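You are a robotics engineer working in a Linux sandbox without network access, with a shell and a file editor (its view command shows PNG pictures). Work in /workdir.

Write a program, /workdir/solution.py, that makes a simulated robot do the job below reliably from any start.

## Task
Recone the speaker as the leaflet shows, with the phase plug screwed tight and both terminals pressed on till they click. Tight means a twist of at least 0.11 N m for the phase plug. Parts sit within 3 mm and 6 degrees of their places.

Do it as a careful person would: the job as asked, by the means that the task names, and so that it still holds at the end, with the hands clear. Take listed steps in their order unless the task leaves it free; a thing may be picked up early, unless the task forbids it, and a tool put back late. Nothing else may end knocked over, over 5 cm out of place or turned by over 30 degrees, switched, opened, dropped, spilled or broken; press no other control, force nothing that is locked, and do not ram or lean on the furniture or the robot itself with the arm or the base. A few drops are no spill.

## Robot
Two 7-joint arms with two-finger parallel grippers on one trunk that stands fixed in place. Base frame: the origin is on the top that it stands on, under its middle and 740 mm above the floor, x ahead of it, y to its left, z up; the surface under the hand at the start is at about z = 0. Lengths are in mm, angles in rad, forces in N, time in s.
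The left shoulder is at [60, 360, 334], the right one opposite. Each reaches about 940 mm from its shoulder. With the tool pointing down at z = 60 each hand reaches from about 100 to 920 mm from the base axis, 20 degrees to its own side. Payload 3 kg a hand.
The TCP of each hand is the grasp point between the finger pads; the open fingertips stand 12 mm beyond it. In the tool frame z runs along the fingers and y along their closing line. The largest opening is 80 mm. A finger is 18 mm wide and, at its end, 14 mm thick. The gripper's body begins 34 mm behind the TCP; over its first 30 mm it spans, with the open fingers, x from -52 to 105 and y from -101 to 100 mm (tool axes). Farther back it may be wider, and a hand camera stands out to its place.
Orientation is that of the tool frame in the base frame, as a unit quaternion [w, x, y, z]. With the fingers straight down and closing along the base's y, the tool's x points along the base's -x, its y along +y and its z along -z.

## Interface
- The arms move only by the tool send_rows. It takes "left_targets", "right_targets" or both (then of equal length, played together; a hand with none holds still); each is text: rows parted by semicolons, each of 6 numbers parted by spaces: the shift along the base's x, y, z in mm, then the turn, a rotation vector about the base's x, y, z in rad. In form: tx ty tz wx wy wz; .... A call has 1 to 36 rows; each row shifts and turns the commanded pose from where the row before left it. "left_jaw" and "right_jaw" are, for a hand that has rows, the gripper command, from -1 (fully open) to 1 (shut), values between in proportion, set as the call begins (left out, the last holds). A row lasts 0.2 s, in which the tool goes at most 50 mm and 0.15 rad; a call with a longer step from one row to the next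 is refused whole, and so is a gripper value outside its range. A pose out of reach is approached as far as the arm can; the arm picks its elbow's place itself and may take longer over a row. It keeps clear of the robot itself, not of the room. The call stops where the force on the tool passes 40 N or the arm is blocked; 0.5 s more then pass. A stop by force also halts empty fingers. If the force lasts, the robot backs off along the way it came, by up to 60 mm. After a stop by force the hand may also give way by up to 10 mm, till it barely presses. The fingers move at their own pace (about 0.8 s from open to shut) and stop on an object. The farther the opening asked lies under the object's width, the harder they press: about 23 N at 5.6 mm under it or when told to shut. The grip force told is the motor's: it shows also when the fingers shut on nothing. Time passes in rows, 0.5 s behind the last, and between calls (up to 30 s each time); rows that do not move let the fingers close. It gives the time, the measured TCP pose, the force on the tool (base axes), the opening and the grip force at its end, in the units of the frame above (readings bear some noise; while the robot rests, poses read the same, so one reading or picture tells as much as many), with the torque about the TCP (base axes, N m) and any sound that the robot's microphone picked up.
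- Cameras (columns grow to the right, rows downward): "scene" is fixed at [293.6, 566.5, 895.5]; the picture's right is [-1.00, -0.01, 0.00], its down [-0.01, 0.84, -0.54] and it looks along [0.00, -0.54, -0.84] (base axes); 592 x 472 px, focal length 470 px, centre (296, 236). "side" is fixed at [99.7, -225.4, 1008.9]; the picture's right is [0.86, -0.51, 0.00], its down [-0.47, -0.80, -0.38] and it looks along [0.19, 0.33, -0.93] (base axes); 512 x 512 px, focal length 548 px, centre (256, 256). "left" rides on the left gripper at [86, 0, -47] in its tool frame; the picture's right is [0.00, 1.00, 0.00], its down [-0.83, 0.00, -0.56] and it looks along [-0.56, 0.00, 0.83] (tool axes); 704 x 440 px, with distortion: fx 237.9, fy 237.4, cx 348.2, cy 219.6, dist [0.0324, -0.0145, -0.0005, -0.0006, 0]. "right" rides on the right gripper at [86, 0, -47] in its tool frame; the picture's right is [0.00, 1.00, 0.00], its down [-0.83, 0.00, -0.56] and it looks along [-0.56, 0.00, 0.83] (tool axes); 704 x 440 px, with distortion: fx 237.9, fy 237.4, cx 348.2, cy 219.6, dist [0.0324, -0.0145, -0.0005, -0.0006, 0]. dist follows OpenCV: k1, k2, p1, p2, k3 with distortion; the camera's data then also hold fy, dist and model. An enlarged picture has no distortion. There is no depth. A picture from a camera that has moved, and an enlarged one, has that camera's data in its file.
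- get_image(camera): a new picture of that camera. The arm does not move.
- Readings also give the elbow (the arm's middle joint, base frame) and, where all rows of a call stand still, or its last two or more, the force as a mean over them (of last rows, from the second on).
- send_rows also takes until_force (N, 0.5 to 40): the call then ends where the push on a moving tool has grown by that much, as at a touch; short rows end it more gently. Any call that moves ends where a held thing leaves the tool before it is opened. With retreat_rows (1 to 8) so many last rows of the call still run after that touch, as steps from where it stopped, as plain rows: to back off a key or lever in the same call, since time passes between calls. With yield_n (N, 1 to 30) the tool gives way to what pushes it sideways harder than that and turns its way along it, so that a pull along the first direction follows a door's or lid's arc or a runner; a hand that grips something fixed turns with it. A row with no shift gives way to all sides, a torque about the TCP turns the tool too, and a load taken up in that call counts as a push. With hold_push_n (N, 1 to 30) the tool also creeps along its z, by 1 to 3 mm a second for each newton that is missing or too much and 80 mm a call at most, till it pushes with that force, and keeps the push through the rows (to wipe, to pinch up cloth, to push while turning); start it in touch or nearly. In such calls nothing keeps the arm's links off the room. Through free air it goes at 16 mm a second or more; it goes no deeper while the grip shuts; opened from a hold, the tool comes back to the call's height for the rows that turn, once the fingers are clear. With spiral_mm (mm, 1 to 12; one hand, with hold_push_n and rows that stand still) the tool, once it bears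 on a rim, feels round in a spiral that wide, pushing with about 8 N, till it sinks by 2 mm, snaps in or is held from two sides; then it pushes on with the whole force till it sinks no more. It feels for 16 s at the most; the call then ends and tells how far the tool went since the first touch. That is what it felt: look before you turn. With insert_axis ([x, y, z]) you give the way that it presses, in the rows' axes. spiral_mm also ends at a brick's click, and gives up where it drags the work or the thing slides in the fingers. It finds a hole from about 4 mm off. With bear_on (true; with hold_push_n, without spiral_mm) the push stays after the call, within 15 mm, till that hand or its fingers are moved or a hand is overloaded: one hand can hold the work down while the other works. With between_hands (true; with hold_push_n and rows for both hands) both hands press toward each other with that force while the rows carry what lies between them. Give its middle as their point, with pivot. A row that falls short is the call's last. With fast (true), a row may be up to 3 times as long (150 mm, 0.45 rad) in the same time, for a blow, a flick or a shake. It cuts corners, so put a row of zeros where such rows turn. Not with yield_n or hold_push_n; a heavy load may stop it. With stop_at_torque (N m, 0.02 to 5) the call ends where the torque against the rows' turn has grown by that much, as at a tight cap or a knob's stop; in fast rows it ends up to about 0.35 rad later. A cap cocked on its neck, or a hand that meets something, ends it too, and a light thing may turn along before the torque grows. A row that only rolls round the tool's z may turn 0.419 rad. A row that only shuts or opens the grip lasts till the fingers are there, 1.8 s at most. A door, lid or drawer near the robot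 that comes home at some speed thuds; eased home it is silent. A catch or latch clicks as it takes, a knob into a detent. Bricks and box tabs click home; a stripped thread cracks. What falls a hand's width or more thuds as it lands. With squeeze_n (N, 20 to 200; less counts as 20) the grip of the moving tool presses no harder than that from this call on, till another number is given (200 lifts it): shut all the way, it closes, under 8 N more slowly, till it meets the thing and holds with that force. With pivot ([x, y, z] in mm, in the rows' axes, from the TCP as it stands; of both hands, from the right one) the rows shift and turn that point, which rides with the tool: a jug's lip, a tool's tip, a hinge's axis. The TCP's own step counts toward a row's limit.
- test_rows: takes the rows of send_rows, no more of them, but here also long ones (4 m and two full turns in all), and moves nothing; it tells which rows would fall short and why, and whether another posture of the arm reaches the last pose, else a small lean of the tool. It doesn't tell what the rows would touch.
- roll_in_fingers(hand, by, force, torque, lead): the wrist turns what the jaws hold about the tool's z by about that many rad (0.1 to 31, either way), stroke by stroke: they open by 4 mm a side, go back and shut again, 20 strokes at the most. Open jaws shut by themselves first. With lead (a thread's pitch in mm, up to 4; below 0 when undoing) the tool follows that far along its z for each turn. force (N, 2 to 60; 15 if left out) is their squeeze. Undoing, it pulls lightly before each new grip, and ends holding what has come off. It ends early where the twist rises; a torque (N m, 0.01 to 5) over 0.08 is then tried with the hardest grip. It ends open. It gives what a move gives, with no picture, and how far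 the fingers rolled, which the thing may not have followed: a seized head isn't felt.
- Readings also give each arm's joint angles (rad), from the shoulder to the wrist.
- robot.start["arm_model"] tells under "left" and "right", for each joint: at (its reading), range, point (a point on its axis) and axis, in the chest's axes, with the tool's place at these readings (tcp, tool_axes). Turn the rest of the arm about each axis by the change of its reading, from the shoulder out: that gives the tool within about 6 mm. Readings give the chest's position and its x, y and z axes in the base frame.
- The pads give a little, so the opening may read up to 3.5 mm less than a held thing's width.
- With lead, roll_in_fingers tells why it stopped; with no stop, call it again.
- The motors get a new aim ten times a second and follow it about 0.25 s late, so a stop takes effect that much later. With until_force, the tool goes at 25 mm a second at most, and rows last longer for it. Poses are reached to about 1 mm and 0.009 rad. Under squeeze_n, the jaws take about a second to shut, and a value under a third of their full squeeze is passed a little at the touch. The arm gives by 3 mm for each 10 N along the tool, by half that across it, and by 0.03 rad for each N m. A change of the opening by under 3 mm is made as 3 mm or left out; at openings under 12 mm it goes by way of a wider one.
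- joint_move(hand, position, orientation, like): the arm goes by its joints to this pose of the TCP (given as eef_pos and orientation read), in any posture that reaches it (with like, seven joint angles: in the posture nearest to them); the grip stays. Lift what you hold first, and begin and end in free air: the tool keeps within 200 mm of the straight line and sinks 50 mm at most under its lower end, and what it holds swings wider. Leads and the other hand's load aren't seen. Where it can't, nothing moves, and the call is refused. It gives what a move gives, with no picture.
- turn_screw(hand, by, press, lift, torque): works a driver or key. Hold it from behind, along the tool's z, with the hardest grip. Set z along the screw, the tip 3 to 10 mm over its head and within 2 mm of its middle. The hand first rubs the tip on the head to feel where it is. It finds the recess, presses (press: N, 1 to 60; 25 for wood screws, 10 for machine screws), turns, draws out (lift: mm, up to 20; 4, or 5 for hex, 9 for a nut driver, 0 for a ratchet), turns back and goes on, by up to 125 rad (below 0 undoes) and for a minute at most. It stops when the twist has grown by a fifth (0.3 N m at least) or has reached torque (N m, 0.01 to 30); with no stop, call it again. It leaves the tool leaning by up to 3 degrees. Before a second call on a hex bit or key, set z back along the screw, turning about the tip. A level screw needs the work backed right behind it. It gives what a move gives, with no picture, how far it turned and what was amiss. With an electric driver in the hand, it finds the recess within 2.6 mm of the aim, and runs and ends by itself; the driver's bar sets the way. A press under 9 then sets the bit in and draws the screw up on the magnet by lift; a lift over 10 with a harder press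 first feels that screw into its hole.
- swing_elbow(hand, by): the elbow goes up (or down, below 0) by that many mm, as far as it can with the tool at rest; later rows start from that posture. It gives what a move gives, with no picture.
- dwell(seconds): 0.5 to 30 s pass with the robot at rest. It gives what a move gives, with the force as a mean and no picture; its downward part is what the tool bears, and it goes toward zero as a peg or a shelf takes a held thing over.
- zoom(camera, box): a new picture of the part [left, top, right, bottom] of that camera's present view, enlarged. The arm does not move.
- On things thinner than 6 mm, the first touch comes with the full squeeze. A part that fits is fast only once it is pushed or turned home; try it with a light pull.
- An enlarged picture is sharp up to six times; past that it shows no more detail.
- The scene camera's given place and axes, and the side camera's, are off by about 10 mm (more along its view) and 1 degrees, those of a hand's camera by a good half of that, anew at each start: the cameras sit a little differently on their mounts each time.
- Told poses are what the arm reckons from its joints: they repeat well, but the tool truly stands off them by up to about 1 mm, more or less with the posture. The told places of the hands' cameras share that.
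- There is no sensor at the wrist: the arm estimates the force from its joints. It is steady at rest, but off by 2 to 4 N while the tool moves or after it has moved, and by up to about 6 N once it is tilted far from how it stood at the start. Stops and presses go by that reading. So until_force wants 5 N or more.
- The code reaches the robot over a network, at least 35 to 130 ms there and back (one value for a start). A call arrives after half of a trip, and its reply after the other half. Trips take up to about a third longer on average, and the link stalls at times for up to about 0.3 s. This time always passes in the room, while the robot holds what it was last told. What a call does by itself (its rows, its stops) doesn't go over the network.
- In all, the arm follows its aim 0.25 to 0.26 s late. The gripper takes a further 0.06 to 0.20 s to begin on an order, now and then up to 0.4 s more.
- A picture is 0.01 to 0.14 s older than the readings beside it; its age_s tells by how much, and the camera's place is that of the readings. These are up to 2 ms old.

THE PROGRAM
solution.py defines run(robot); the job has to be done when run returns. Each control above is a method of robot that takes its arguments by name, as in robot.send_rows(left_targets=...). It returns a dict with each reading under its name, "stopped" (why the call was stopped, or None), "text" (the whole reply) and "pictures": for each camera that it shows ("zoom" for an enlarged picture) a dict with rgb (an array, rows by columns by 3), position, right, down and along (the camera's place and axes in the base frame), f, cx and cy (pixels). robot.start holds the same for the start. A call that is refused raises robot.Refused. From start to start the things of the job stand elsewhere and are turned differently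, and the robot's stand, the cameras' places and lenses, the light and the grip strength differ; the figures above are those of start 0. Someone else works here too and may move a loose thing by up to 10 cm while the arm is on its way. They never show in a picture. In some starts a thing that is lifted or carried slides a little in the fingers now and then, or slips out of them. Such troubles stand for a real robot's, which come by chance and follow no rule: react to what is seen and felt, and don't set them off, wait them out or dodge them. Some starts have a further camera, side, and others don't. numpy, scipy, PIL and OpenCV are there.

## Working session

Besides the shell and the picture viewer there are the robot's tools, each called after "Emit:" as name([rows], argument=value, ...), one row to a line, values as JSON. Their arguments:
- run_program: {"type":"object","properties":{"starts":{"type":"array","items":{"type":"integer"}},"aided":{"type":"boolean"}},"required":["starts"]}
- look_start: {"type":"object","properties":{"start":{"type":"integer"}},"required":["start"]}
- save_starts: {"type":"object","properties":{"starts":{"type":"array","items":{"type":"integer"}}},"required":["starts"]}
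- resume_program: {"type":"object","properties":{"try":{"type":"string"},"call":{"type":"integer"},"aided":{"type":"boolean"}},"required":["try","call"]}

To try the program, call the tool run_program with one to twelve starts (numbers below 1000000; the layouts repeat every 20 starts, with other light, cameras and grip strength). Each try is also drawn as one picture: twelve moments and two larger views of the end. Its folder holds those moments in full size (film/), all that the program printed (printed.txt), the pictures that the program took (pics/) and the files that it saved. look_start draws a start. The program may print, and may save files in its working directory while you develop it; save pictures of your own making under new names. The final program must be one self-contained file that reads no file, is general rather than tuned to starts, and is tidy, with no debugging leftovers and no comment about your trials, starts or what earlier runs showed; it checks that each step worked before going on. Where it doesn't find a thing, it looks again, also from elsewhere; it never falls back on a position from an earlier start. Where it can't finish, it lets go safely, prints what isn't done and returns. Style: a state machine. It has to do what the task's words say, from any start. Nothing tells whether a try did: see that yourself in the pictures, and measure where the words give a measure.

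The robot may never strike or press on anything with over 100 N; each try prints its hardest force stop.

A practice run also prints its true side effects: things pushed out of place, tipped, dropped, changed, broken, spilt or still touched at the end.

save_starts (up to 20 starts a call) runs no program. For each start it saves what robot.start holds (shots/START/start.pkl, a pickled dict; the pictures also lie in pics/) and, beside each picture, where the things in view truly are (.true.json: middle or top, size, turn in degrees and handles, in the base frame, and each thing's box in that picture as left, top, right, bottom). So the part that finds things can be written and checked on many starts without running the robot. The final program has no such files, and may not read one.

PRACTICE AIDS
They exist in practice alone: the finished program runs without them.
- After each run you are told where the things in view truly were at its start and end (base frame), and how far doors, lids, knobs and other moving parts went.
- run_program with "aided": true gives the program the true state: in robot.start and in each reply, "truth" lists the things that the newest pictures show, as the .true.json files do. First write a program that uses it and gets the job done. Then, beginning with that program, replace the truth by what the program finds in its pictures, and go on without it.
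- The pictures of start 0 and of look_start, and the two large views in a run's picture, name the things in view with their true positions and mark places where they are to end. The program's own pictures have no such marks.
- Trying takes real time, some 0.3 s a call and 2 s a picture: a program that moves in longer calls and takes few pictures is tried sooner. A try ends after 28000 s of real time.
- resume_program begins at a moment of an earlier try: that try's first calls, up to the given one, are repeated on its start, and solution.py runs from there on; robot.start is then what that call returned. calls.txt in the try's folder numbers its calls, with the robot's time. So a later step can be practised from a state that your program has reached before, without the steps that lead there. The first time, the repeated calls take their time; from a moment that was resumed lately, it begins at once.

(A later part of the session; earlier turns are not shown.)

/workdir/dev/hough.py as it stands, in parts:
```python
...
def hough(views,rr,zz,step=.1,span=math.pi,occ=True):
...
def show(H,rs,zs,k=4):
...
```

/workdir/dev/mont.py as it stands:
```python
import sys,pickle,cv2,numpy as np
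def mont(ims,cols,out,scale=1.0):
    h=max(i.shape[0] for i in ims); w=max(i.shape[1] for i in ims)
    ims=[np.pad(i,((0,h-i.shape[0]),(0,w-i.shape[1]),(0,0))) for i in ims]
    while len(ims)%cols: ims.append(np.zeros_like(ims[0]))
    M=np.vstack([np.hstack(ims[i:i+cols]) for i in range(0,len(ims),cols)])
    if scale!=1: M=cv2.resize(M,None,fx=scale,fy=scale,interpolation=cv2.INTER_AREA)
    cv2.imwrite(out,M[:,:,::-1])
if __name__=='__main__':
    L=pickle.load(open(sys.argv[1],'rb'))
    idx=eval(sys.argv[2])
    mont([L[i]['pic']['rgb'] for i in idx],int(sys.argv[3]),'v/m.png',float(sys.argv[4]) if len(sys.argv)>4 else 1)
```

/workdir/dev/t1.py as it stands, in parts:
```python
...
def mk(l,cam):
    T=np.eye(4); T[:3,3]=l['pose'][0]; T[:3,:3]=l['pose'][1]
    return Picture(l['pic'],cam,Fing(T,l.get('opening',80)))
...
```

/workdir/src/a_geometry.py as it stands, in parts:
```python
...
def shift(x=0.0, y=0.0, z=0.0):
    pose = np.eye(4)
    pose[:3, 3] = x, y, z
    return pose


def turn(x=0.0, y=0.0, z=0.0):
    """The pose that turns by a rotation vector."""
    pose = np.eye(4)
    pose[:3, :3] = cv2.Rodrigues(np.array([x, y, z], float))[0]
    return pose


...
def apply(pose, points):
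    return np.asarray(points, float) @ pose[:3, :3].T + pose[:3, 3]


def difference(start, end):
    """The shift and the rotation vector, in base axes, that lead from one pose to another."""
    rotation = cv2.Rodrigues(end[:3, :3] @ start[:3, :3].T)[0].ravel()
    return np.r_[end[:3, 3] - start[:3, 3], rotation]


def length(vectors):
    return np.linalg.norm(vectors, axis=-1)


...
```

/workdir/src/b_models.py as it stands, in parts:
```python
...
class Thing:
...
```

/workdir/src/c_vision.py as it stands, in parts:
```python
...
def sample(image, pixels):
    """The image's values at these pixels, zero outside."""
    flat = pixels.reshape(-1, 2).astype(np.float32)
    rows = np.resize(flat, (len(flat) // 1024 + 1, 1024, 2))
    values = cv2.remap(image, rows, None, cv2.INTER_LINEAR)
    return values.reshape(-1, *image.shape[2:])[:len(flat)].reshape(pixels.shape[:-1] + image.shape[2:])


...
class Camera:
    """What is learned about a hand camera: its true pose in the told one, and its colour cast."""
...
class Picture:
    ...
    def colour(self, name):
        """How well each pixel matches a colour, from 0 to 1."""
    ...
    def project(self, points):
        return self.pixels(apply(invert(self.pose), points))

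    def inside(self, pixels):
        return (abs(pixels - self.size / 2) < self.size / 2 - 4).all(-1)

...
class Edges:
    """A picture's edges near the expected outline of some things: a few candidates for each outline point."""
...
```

View /workdir/v/m.png

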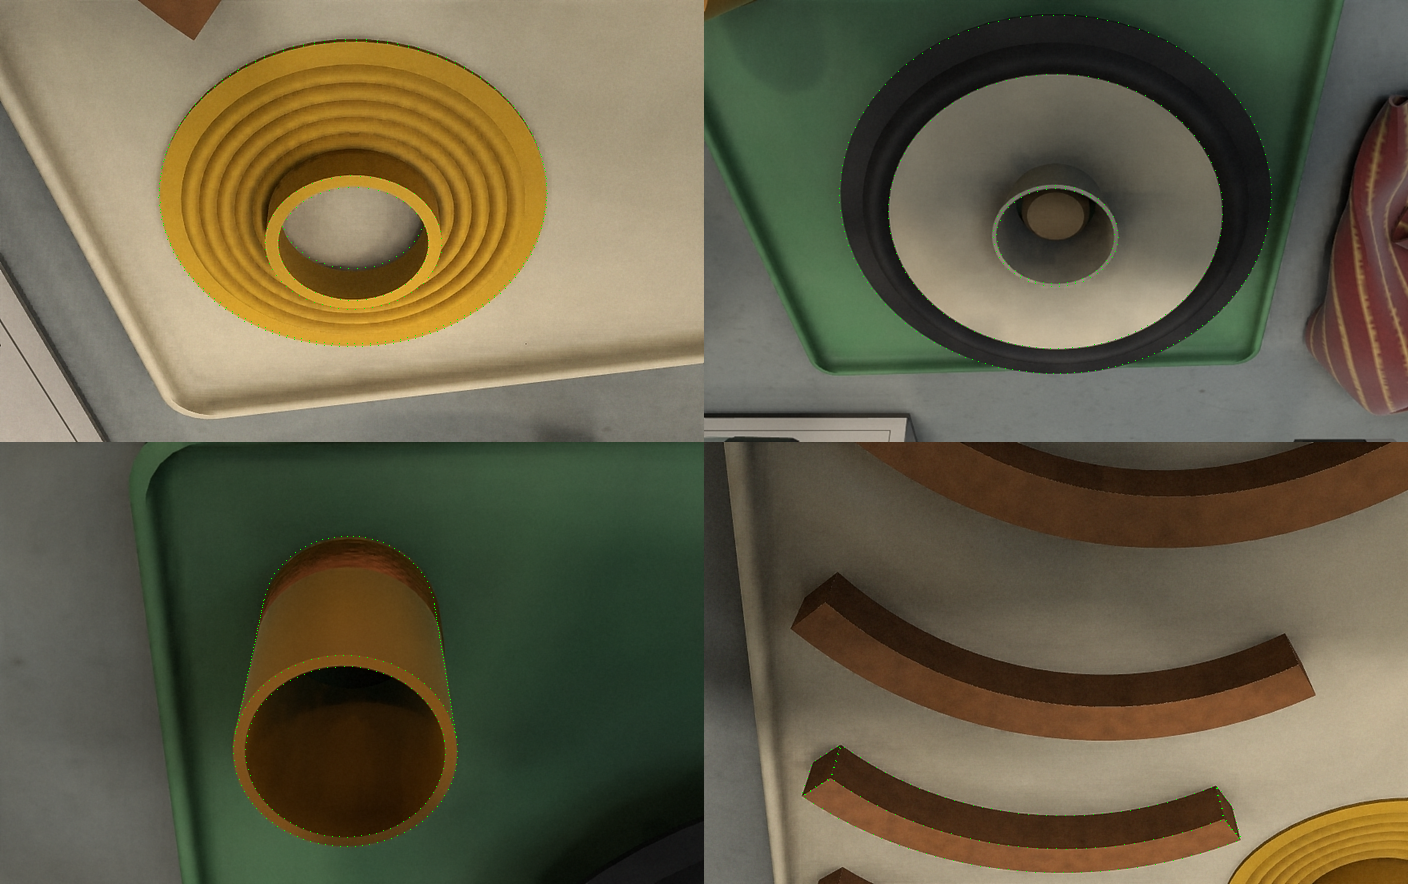

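View /workdir/v/h.png

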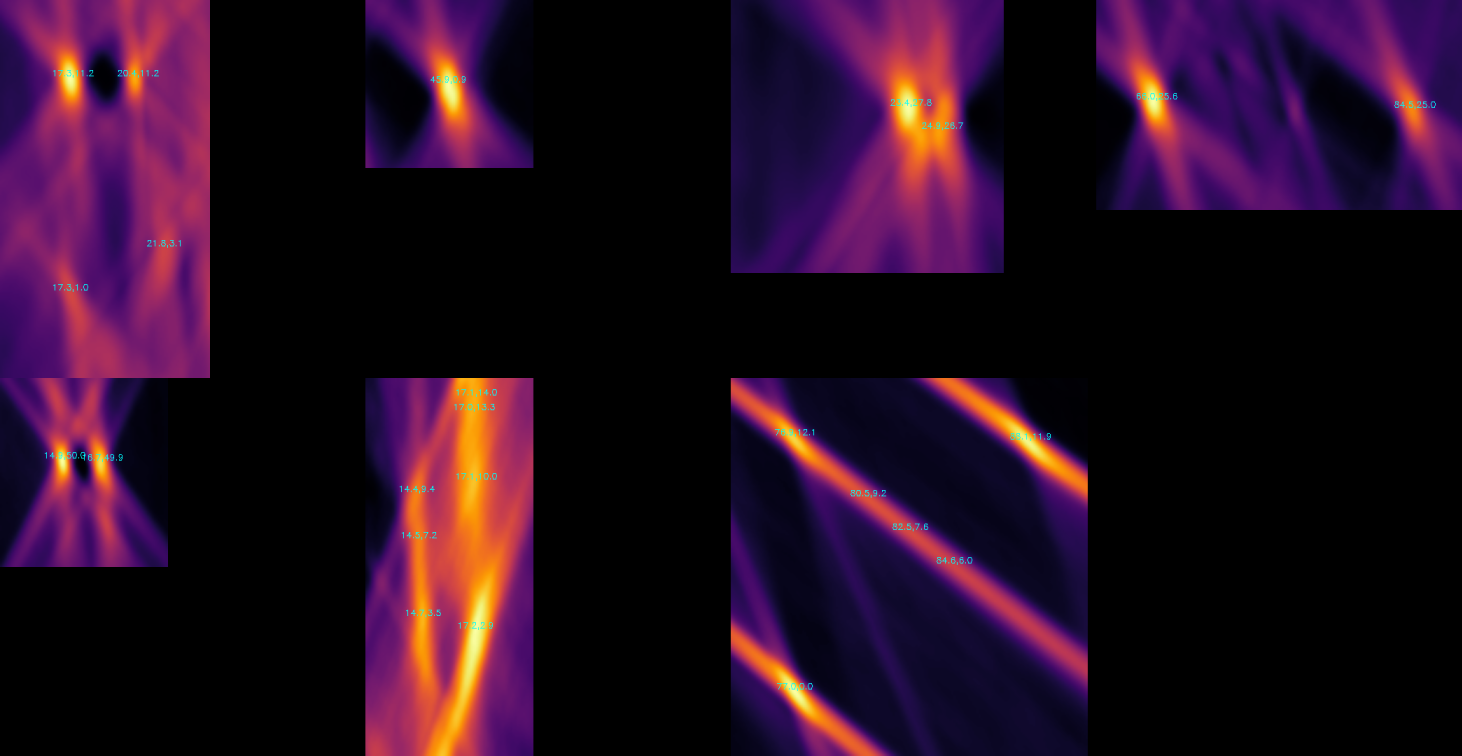

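```bash
cd /workdir && cat > dev/t4.py <<'E'
exec(open('dev/hough.py').read().split("if __name__=='__main__':\n    L")[0])
L=pickle.load(open('runs/004_start1/log.pkl','rb')); cam=Camera(pickle.load(open('dev/mount_r1.pkl','rb')),np.zeros((2,1,1)))
ims=[];hs=[]
def go(m,P,idx,show,slack=[5,5,1,0,0,.1]):
    for i in idx:
        p=mk(L[i],cam); t=Thing(m,P.copy()); fit([p],[t],[],5,slack); q=fit([p],[t],[],1.5,slack)
        print(m.name,i,round(q,2),difference(P,t.pose)*[1,1,1,1e3,1e3,1e3])
        if i in show:
            im=p.rgb.astype(np.uint8).copy(); e=Edges(p,[t],[],0)
            for u in e.pixels: cv2.circle(im,(int(round(u[0])),int(round(u[1]))),1,(0,255,255),-1)
            ims.append(im)
for y in (75+90,75-90): go(PLUG,shift(246,360,5)@turn(z=y*DEG)@PLUG.rests[1][0],[55,56],[55] if y<0 else [])
go(RED,shift(241,-145,5)@turn(z=89*DEG)@RED.rests[1][0],[29,30,31],[29,31])
go(BLACK,shift(169,-210,0)@turn(z=14*DEG)@RED.rests[1][0],[32,33,34],[32])
go(TRAYS[0],shift(354,-186,0),[22,23,24,26],[23])
go(TRAYS[1],shift(345,310,0),[47,48,49,50,51],[51])
mont(ims,2,'v/m.png')
E
python3 dev/t4.py
```

```text
phase plug 55 0.04 [-2.94  2.11  0.1  -0.   -0.   -8.4 ]
phase plug 56 0.08 [ 3.35 -0.03 -0.35  0.    0.   60.59]
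phase plug 55 0.05 [   1.66    6.39    0.12    0.      0.   -122.42]
phase plug 56 0.16 [ 4.17 -2.57  0.14 -0.   -0.   55.31]
red terminal 29 0.57 [  0.75   2.07  -1.07   0.    -0.   -12.6 ]
red terminal 30 0.62 [ -0.08   1.29  -0.25  -0.     0.   -11.93]
red terminal 31 0.63 [ 1.16  0.8  -1.15  0.   -0.   -9.43]
black terminal 32 0.74 [ 0.79  1.87 -2.45  0.   -0.    0.13]
black terminal 33 0.59 [ 0.6   1.49 -1.22  0.   -0.   -5.17]
black terminal 34 0.56 [ 0.36  1.81 -1.71  0.   -0.   -9.43]
cream tray 22 0.45 [  0.28   2.73  -1.58   0.     0.   -13.94]
cream tray 23 0.4 [ -0.74   2.28  -1.48  -0.     0.   -10.3 ]
cream tray 24 0.2 [  0.41   2.01  -1.48  -0.     0.   -15.65]
cream tray 26 0.16 [ 0.01  1.72 -2.31  0.    0.   -5.91]
green tray 47 0.42 [ -3.78   0.28  -5.07   0.    -0.   -20.14]
green tray 48 0.47 [ -0.19   1.46  -5.45   0.     0.   -22.19]
green tray 49 0.45 [  0.14   1.2   -5.13   0.     0.   -22.84]
green tray 50 0.34 [-2.19 -2.93 -0.39 -0.    0.   -2.15]
green tray 51 0.23 [  1.16  -1.09  -1.98   0.    -0.   -16.13]
```

View /workdir/v/m.png

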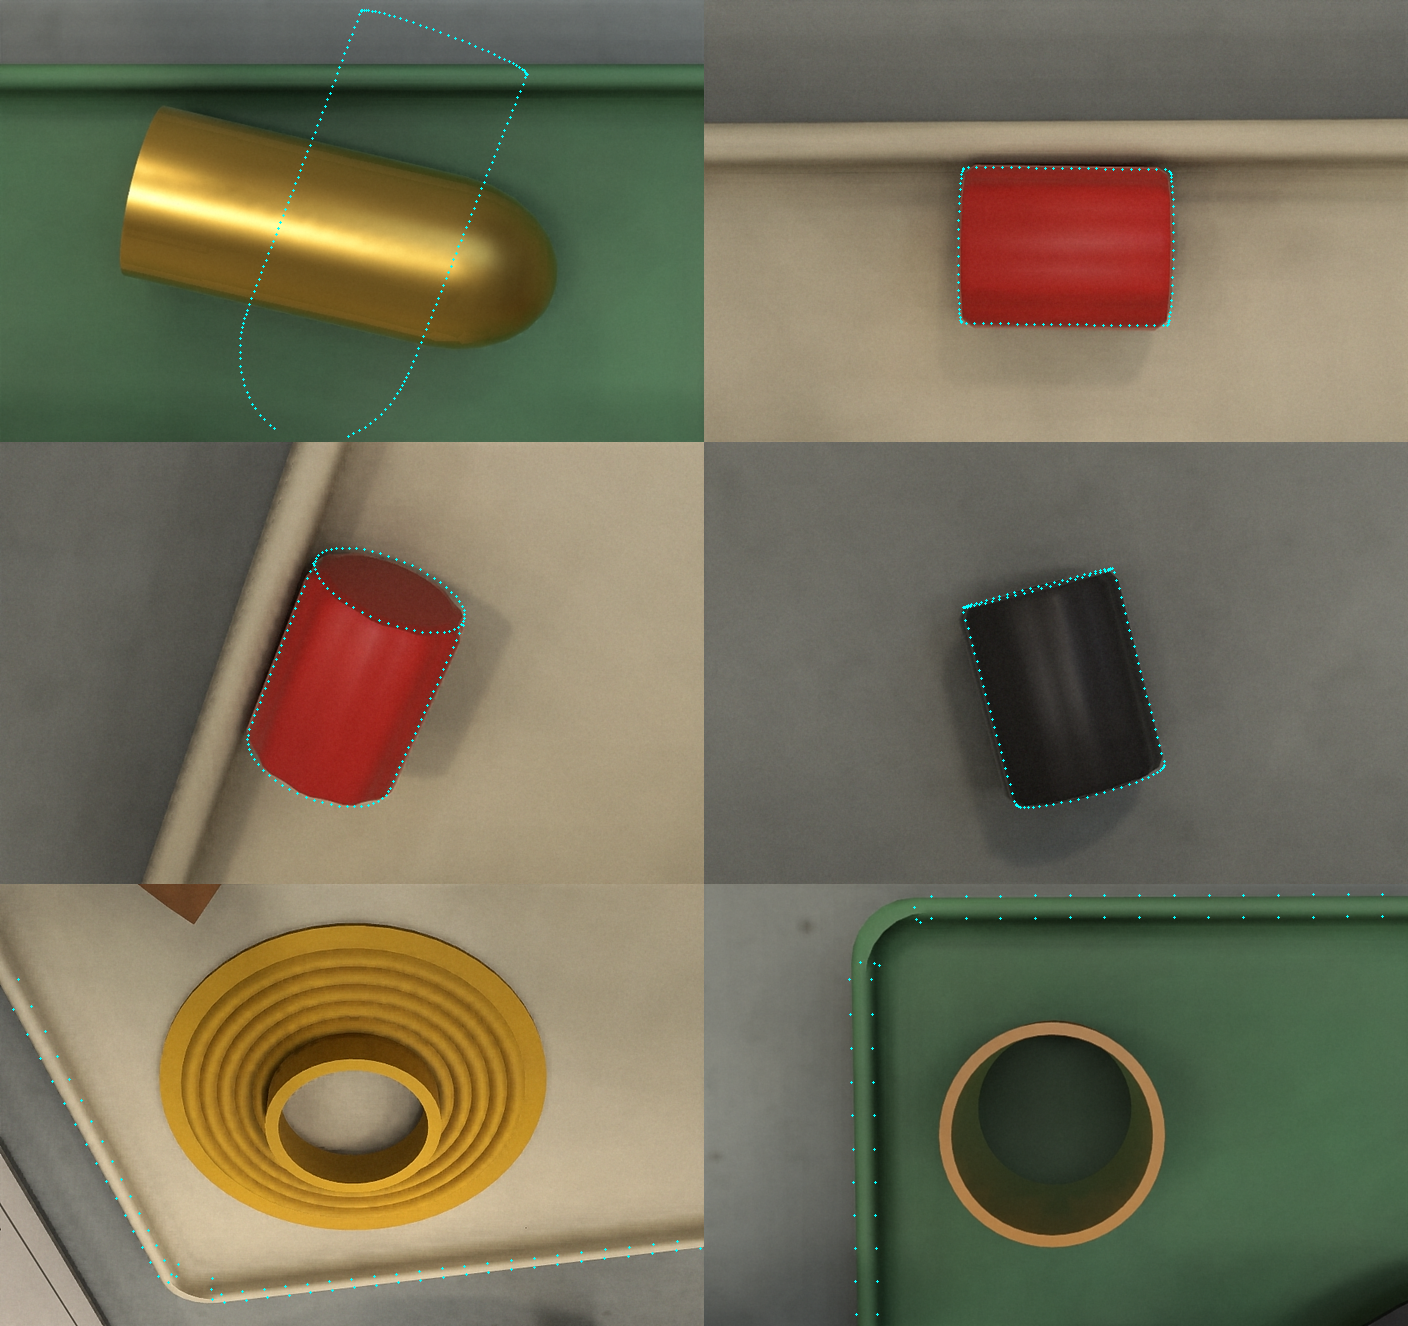

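```bash
cd /workdir && cat > dev/t5.py <<'E'
exec(open('dev/t4.py').read().split("for y in")[0])
for y in (75,75-180): go(PLUG,shift(246,360,5)@turn(z=y*DEG)@PLUG.rests[1][0],[55,56],[55,56] if y>0 else [])
def side(idx,T,rr,zz,step=.15):
    rs=np.arange(*rr,step); zs=np.arange(*zz,step); H=np.zeros((len(zs),len(rs))); N=0*H
    for i in idx:
        p=mk(L[i],cam); g=np.hypot(length(p.slopes[0]),length(p.slopes[1])).astype(np.float32); g=g/(g+3*p.grain)
        for y in np.linspace(-100,100,30):
            R,Z=np.meshgrid(rs,zs); u=p.project(apply(T,np.dstack([R,0*R+y,Z]))); ok=p.inside(u); H+=sample(g,u)*ok; N+=ok
    return show(H/np.maximum(N,20),rs,zs,2)
for k in range(4): hs.append(side(range(47,58),shift(345,310,0)@turn(z=k*90*DEG-.018),(110,130),(-2,20)))
for k in range(4): hs.append(side(range(21,32),shift(354,-185,0)@turn(z=k*90*DEG-.012),(110,130),(-2,20)))
mont(ims,2,'v/m.png'); mont(hs,4,'v/h.png')
E
python3 dev/t5.py | cut -c1-200
```

```text
phase plug 55 0.92 [ 0.33  0.1  -1.27  0.   -0.   13.21]
phase plug 56 0.92 [ 0.17 -0.08 -0.74  0.   -0.   16.01]
phase plug 55 0.52 [-1.36 -2.99 -1.37  0.   -0.   14.4 ]
phase plug 56 0.46 [-1.21 -0.4  -0.04 -0.    0.   16.83]
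[(122.6, 10.6, 0.49), (122.8, 13.4, 0.58), (115.3, 19.3, 0.53)]
[(123.5, 1.6, 0.44), (124.6, 3.1, 0.49), (122.6, 3.4, 0.45), (119.9, 5.9, 0.49), (120.4, 11.6, 0.55), (116.0, 14.3, 0.52), (118.7, 14.9, 0.56), (114.5, 17.5, 0.52)]
[(121.9, -0.4, 0.46), (121.3, 2.2, 0.39), (122.6, 3.1, 0.45), (122.6, 4.1, 0.45), (126.7, 5.2, 0.62), (126.2, 13.1, 0.5), (123.4, 14.2, 0.53), (127.6, 17.9, 0.39)]
[(124.0, -0.4, 0.54), (126.1, 1.3, 0.4), (122.8, 6.1, 0.59), (119.5, 6.2, 0.56), (116.6, 10.4, 0.47), (118.1, 13.0, 0.54), (114.5, 13.6, 0.44), (115.4, 15.2, 0.44), (113.3, 18.4, 0.46)]
[(128.3, 6.2, 0.47), (126.4, 7.6, 0.48), (128.9, 8.5, 0.42), (125.8, 10.9, 0.56), (120.8, 12.1, 0.41), (123.4, 12.7, 0.58), (118.6, 16.4, 0.5)]
[(124.9, 5.2, 0.41), (127.1, 8.3, 0.54), (125.9, 11.6, 0.66), (122.3, 12.2, 0.52), (121.7, 14.9, 0.57), (118.1, 17.8, 0.43), (123.2, 19.0, 0.43)]
[(124.7, -1.4, 0.48), (119.8, -1.3, 0.43), (119.9, -0.1, 0.44), (121.0, -0.1, 0.42), (124.7, 0.8, 0.46), (120.1, 2.2, 0.44), (121.3, 4.0, 0.44), (124.7, 5.6, 0.53), (120.8, 7.6, 0.46), (121.1, 10.1, 0
[(125.0, 1.1, 0.37), (124.1, 3.4, 0.37), (125.5, 7.7, 0.51), (121.1, 11.0, 0.42), (124.0, 11.3, 0.55), (118.9, 16.4, 0.42), (121.4, 18.7, 0.37), (115.9, 19.6, 0.35)]
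```

View /workdir/v/m.png

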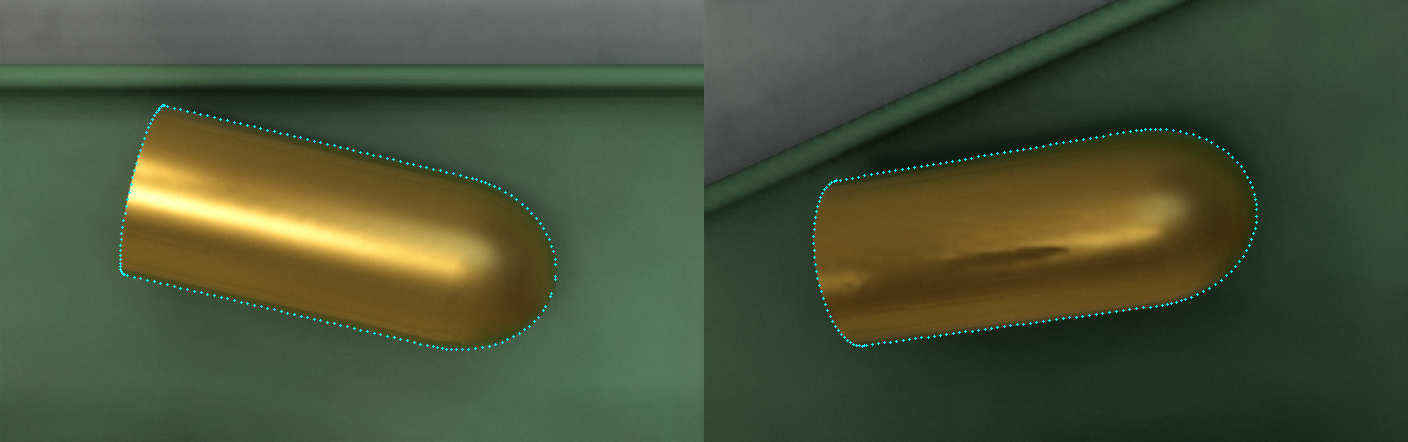

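View /workdir/v/h.png

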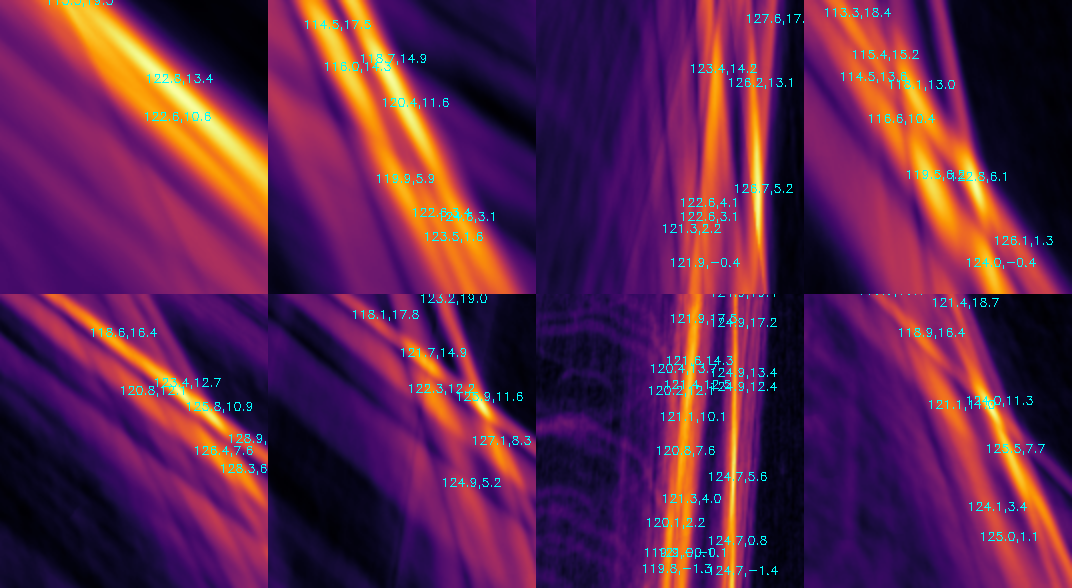

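```bash
cd /workdir && cat > dev/t6.py <<'E'
exec(open('dev/t1.py').read().split("if __name__")[0])
ims=[]
for d in sorted(glob.glob('runs/007_*'))[:8:2]:
    L=pickle.load(open(d+'/log.pkl','rb')); cam=Camera(); pic=mk(L[1],cam)
    ims+= [pic.rgb.astype(np.uint8), np.dstack([pic.colour('paper'),pic.colour('cream'),pic.colour('dark')]).__mul__(255).astype(np.uint8)]
mont(ims,2,'v/m.png',.9)
import json
for s in range(20):
    T={t['name']:t for f in glob.glob('shots/%d/pics/*.true.json'%s) for t in json.load(open(f))['things']}
    l=T['recone leaflet']; b=T['speaker basket']; print(s,np.array(l['centre'])-b['centre'],l['yaw'],b['yaw'],l['size'],end=' | ' if s%2==0 else '\n')
E
python3 dev/t6.py | cut -c1-200
```

```text
0 [270.  10.  90.] -90.0 -90.0 [420.0, 193.0, 265.0] | 1 [267. -50.  90.] -92.0 -90.0 [420.0, 193.0, 265.0]
2 [265.  14.  90.] -90.0 -90.0 [420.0, 193.0, 265.0] | 3 [271.  12.  90.] -89.0 -90.0 [420.0, 193.0, 265.0]
4 [261. -12.  90.] -87.0 -90.0 [420.0, 193.0, 265.0] | 5 [270.  10.  90.] -90.0 -90.0 [420.0, 193.0, 265.0]
6 [262. -22.  90.] -88.0 -90.0 [420.0, 193.0, 265.0] | 7 [270.  10.  90.] -90.0 -90.0 [420.0, 193.0, 265.0]
8 [270.  10.  90.] -90.0 -90.0 [420.0, 193.0, 265.0] | 9 [260. -33.  90.] -90.0 -90.0 [420.0, 193.0, 265.0]
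10 [259.   8.  90.] -89.0 -90.0 [420.0, 193.0, 265.0] | 11 [270.  10.  90.] -90.0 -90.0 [420.0, 193.0, 265.0]
12 [270.  10.  90.] -90.0 -90.0 [420.0, 193.0, 265.0] | 13 [268.  49.  90.] -90.0 -90.0 [420.0, 193.0, 265.0]
14 [270.  10.  90.] -90.0 -90.0 [420.0, 193.0, 265.0] | 15 [271.  11.  90.] -91.0 -90.0 [420.0, 193.0, 265.0]Traceback (most recent call last):
  File "/workdir/dev/t6.py", line 10, in <module>
    l=T['recone leaflet']; b=T['speaker basket']; print(s,np.array(l['centre'])-b['centre'],l['yaw'],b['yaw'],l['size'],end=' | ' if s%2==0 else '\n')
                             ~^^^^^^^^^^^^^^^^^^
KeyError: 'speaker basket'
```

View /workdir/v/m.png

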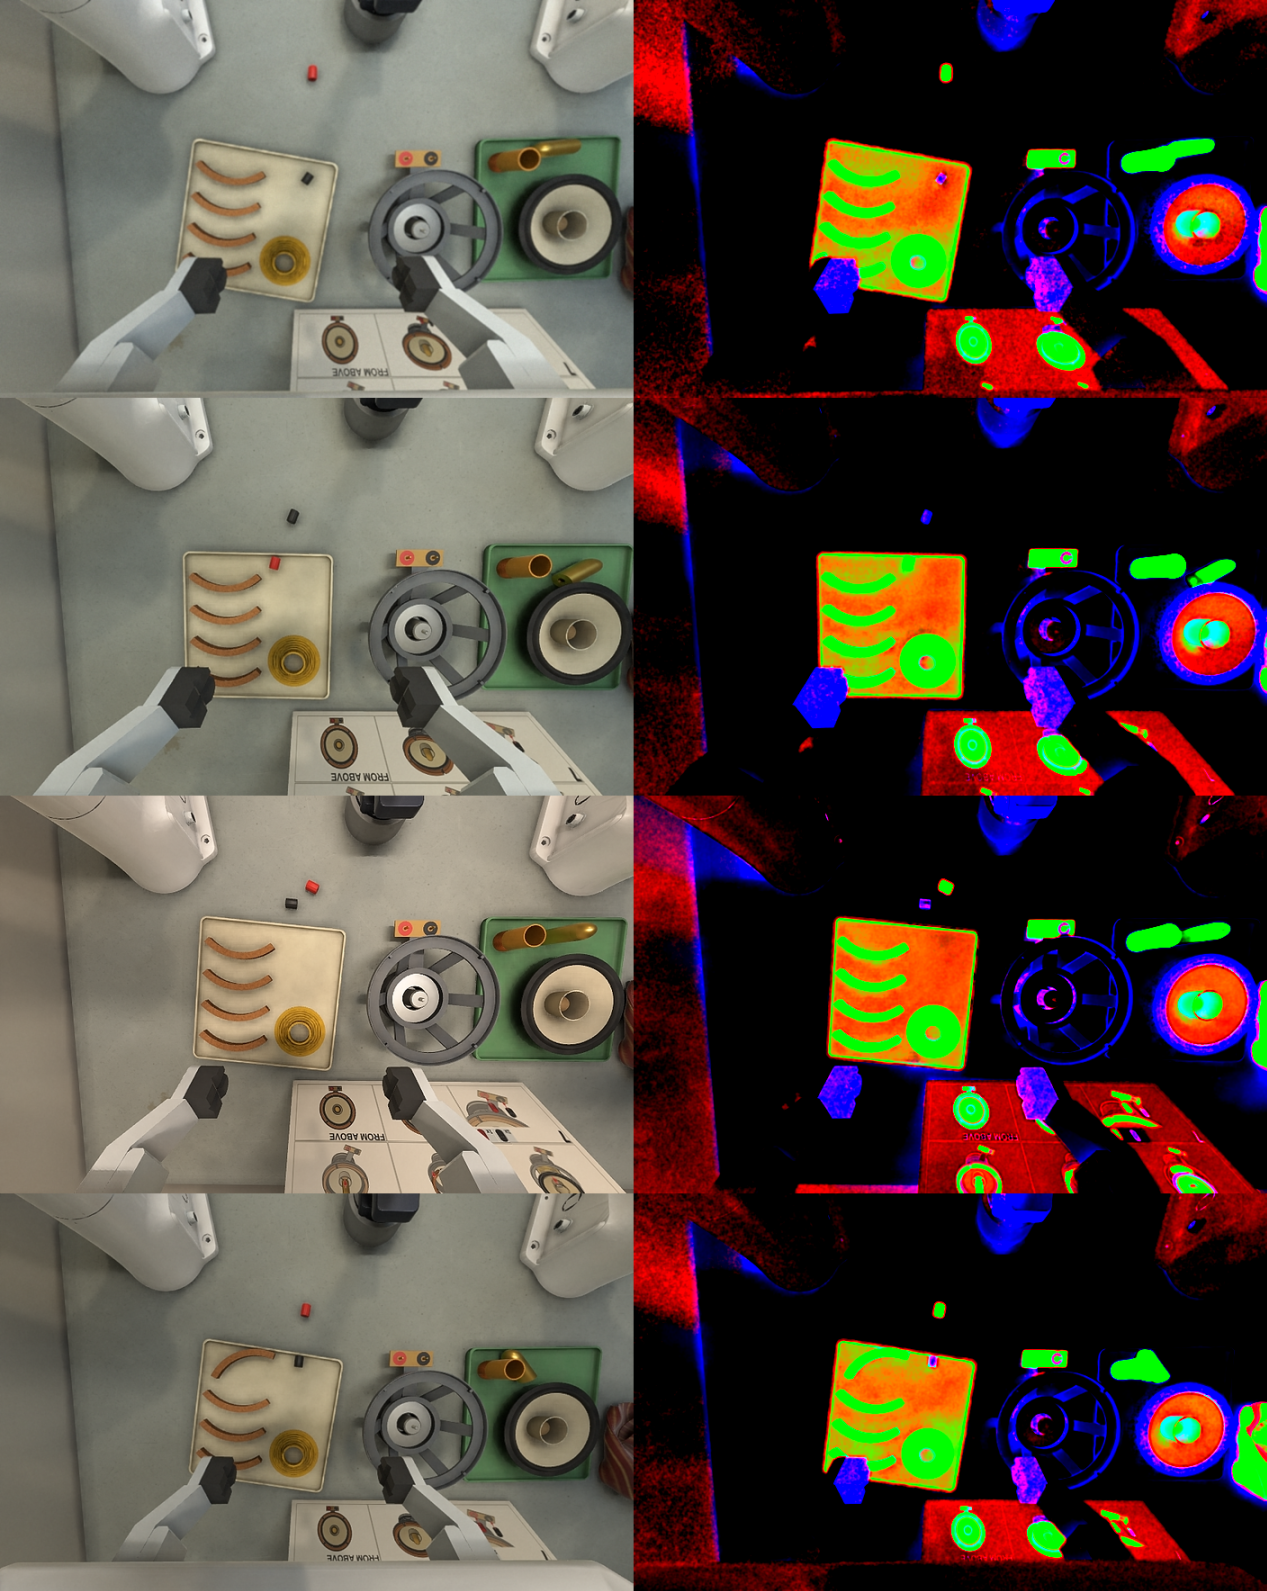

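```bash
cd /workdir && cat > dev/layouts.py <<'E'
import json,glob,pickle,numpy as np,math
def layouts():
    out={}
    for s in range(20):
        T=[t for f in sorted(glob.glob('shots/%d/pics/*.true.json'%s)) for t in json.load(open(f))['things']]
        for d in glob.glob('runs/007_start*'):
            if int(d.split('start')[1])%20==s:
                for l in pickle.load(open(d+'/log.pkl','rb')): T+=l['truth']
        U=[]
        for t in T:
            if 'centre' in t and not any(u['name']==t['name'] and np.linalg.norm(np.array(u['centre'])-t['centre'])<15 for u in U): U.append(t)
        out[s]=U
    return out
if __name__=='__main__':
  for s,U in layouts().items():
    f=lambda n:' '.join('(%d,%d,%d|%d)'%(*t['centre'],t.get('yaw',0)) for t in U if t['name']==n) or '-'
    c=[t for t in U if 'cloth' in t['name']]
    print(s,'R',f('red terminal'),'B',f('black terminal'),'P',f('phase plug'),'G',min([(math.hypot(t['centre'][0]-60,t['centre'][1]+360).__round__(),t['centre'][:2]) for t in U if t['name']=='cork gasket'] or [0]),sum(t['name']=='cork gasket' for t in U),'cloth',c and np.array(c[0]['corners']).min(0)[:2],f('green parts tray'))
E
python3 dev/layouts.py; python3 - <<'E'
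import pickle,numpy as np
np.set_printoptions(precision=1,suppress=True,linewidth=200)
st=pickle.load(open('/workdir/shots/1/start.pkl','rb'))
for h in('left','right'):
    m=st['arm_model'][h]; print(h,m['at'],m['tcp']); print(np.c_[m['point'],m['axis']])
print([ (np.round(pickle.load(open('/workdir/shots/%d/start.pkl'%s,'rb'))['left_eef_pos']).tolist(),np.round(pickle.load(open('/workdir/shots/%d/start.pkl'%s,'rb'))['right_eef_pos']).tolist()) for s in (2,11,13,15,16,19)])
E
```

```text
0 R (102,-102,8|-92) B (277,-111,13|54) P (228,295,18|-82) G (241, [270.0, -242.0]) 4 cloth [325. 457.] (333,302,9|-88)
1 R (241,-145,13|179) B (169,-210,8|104) P (246,360,18|75) G (251, [280.0, -240.0]) 4 cloth [325. 457.] (345,310,9|-90)
2 R (281,-70,13|-13) B (202,-141,8|-25) P (253,298,36|-90) G (264, [291.0, -232.0]) 4 cloth [] (345,310,9|-90)
3 R (184,-174,8|-106) B (261,-155,13|-113) P (252,347,18|66) G (241, [271.0, -244.0]) 4 cloth [325. 458.] (344,304,9|-90)
4 R (125,-106,8|109) B (113,-144,8|13) P (259,370,18|-49) G (247, [273.0, -234.0]) 4 cloth [325. 457.] (345,310,9|-90)
5 R (252,-163,13|75) B (175,-133,8|67) P (266,335,18|29) G (252, [285.0, -246.0]) 4 cloth [325. 457.] (345,310,9|-90)
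6 R (157,-116,8|-16) B (134,-210,8|-123) P (253,298,36|-90) G (251, [275.0, -231.0]) 4 cloth [325. 457.] (345,310,9|-90)
7 R (132,-152,8|78) B (170,-210,8|-131) P (253,298,36|-90) G (260, [287.0, -233.0]) 4 cloth [] (345,310,9|-90)
8 R (159,-181,8|-75) B (267,-135,13|26) P (239,337,18|-96) G (245, [271.0, -235.0]) 4 cloth [] (345,310,9|-90)
9 R (115,-112,8|99) B (247,-97,13|-144) P (259,297,36|-87) G (218, [252.0, -256.0]) 4 cloth [325. 457.] (350,314,9|-87)
10 R (148,-116,8|-63) B (199,-105,8|144) P (253,298,36|-90) G (241, [271.0, -244.0]) 4 cloth [325. 458.] (345,310,9|-90)
11 R (122,-103,8|-26) B (149,-138,8|175) P (203,298,36|-90) G (214, [228.0, -227.0]) 4 cloth [275. 457.] (295,310,9|-90)
12 R (119,-90,8|82) B (171,-153,8|73) P (245,319,18|70) G (241, [271.0, -244.0]) 4 cloth [] (345,310,9|-90)
13 R (211,-207,8|-179) B (174,-278,8|-79) P (259,220,18|3) G (212, [271.0, -344.0]) 4 cloth [325. 358.] (335,198,9|-90)
14 R (162,-113,8|80) B (252,-124,13|-96) P (253,261,18|-50) G (234, [251.0, -224.0]) 4 cloth [325. 457.] (345,303,9|-89)
15 R (140,-152,8|106) B (41,-138,8|51) P (204,266,18|67) G (187, [227.0, -275.0]) 4 cloth [275. 407.] (301,261,9|-84)
16 R (202,-95,13|168) B (126,-115,8|72) P (197,296,36|-87) G (205, [217.0, -228.0]) 4 cloth [275. 457.] (288,314,9|-87)
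17 R (170,-112,8|-144) B (196,-167,8|41) P (253,298,36|-90) G (260, [286.0, -231.0]) 4 cloth [325. 457.] (345,310,9|-90)
18 R (127,-92,8|-156) B (157,-187,8|158) P (246,293,36|-93) G (250, [272.0, -227.0]) 4 cloth [325. 457.] (339,300,9|-93)
19 R (260,-207,13|-36) B (108,-190,8|133) P (246,193,36|-86) G (201, [258.0, -325.0]) 4 cloth [325. 358.] (337,211,9|-86)
left [0.08447, 0.11973, 0.06877, 2.06961, -0.0103, 0.95225, 0.159] [621.9, 274.3, -58.4]
[[ 60.  360.    0.    0.    0.   -1. ]
 [ 60.  360.    0.    0.1   1.    0. ]
 [ 97.6 356.8 313.8  -0.1   0.   -1. ]
 [178.6 344.3 303.9   0.2   1.   -0. ]
 [534.9 288.2 148.6  -0.8   0.1   0.6]
 [534.9 288.2 148.6   0.2   1.    0. ]
 [621.9 274.3  41.6  -0.   -0.    1. ]]
right [0.09477, -0.39095, 0.18762, 2.37941, 0.07854, 1.14825, 0.23719] [470.5, -232.1, 33.5]
[[  60.  -360.     0.     0.     0.     1. ]
 [  60.  -360.     0.    -0.1    1.     0. ]
 [ -59.9 -371.4  292.2   -0.4   -0.     0.9]
 [  13.3 -349.   323.1   -0.3    1.    -0.1]
 [ 385.  -252.8  240.5    0.9    0.2   -0.4]
 [ 385.  -252.8  240.5   -0.2    1.     0. ]
 [ 470.6 -232.1  133.5   -0.     0.    -1. ]]
[([610.0, 305.0, 362.0], [505.0, -242.0, 261.0]), ([534.0, 261.0, 293.0], [636.0, -236.0, 340.0]), ([554.0, 83.0, 280.0], [411.0, -379.0, 356.0]), ([614.0, 114.0, 306.0], [514.0, -294.0, 310.0]), ([617.0, 222.0, 367.0], [578.0, -295.0, 304.0]), ([677.0, 28.0, 308.0], [447.0, -371.0, 347.0])]
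```

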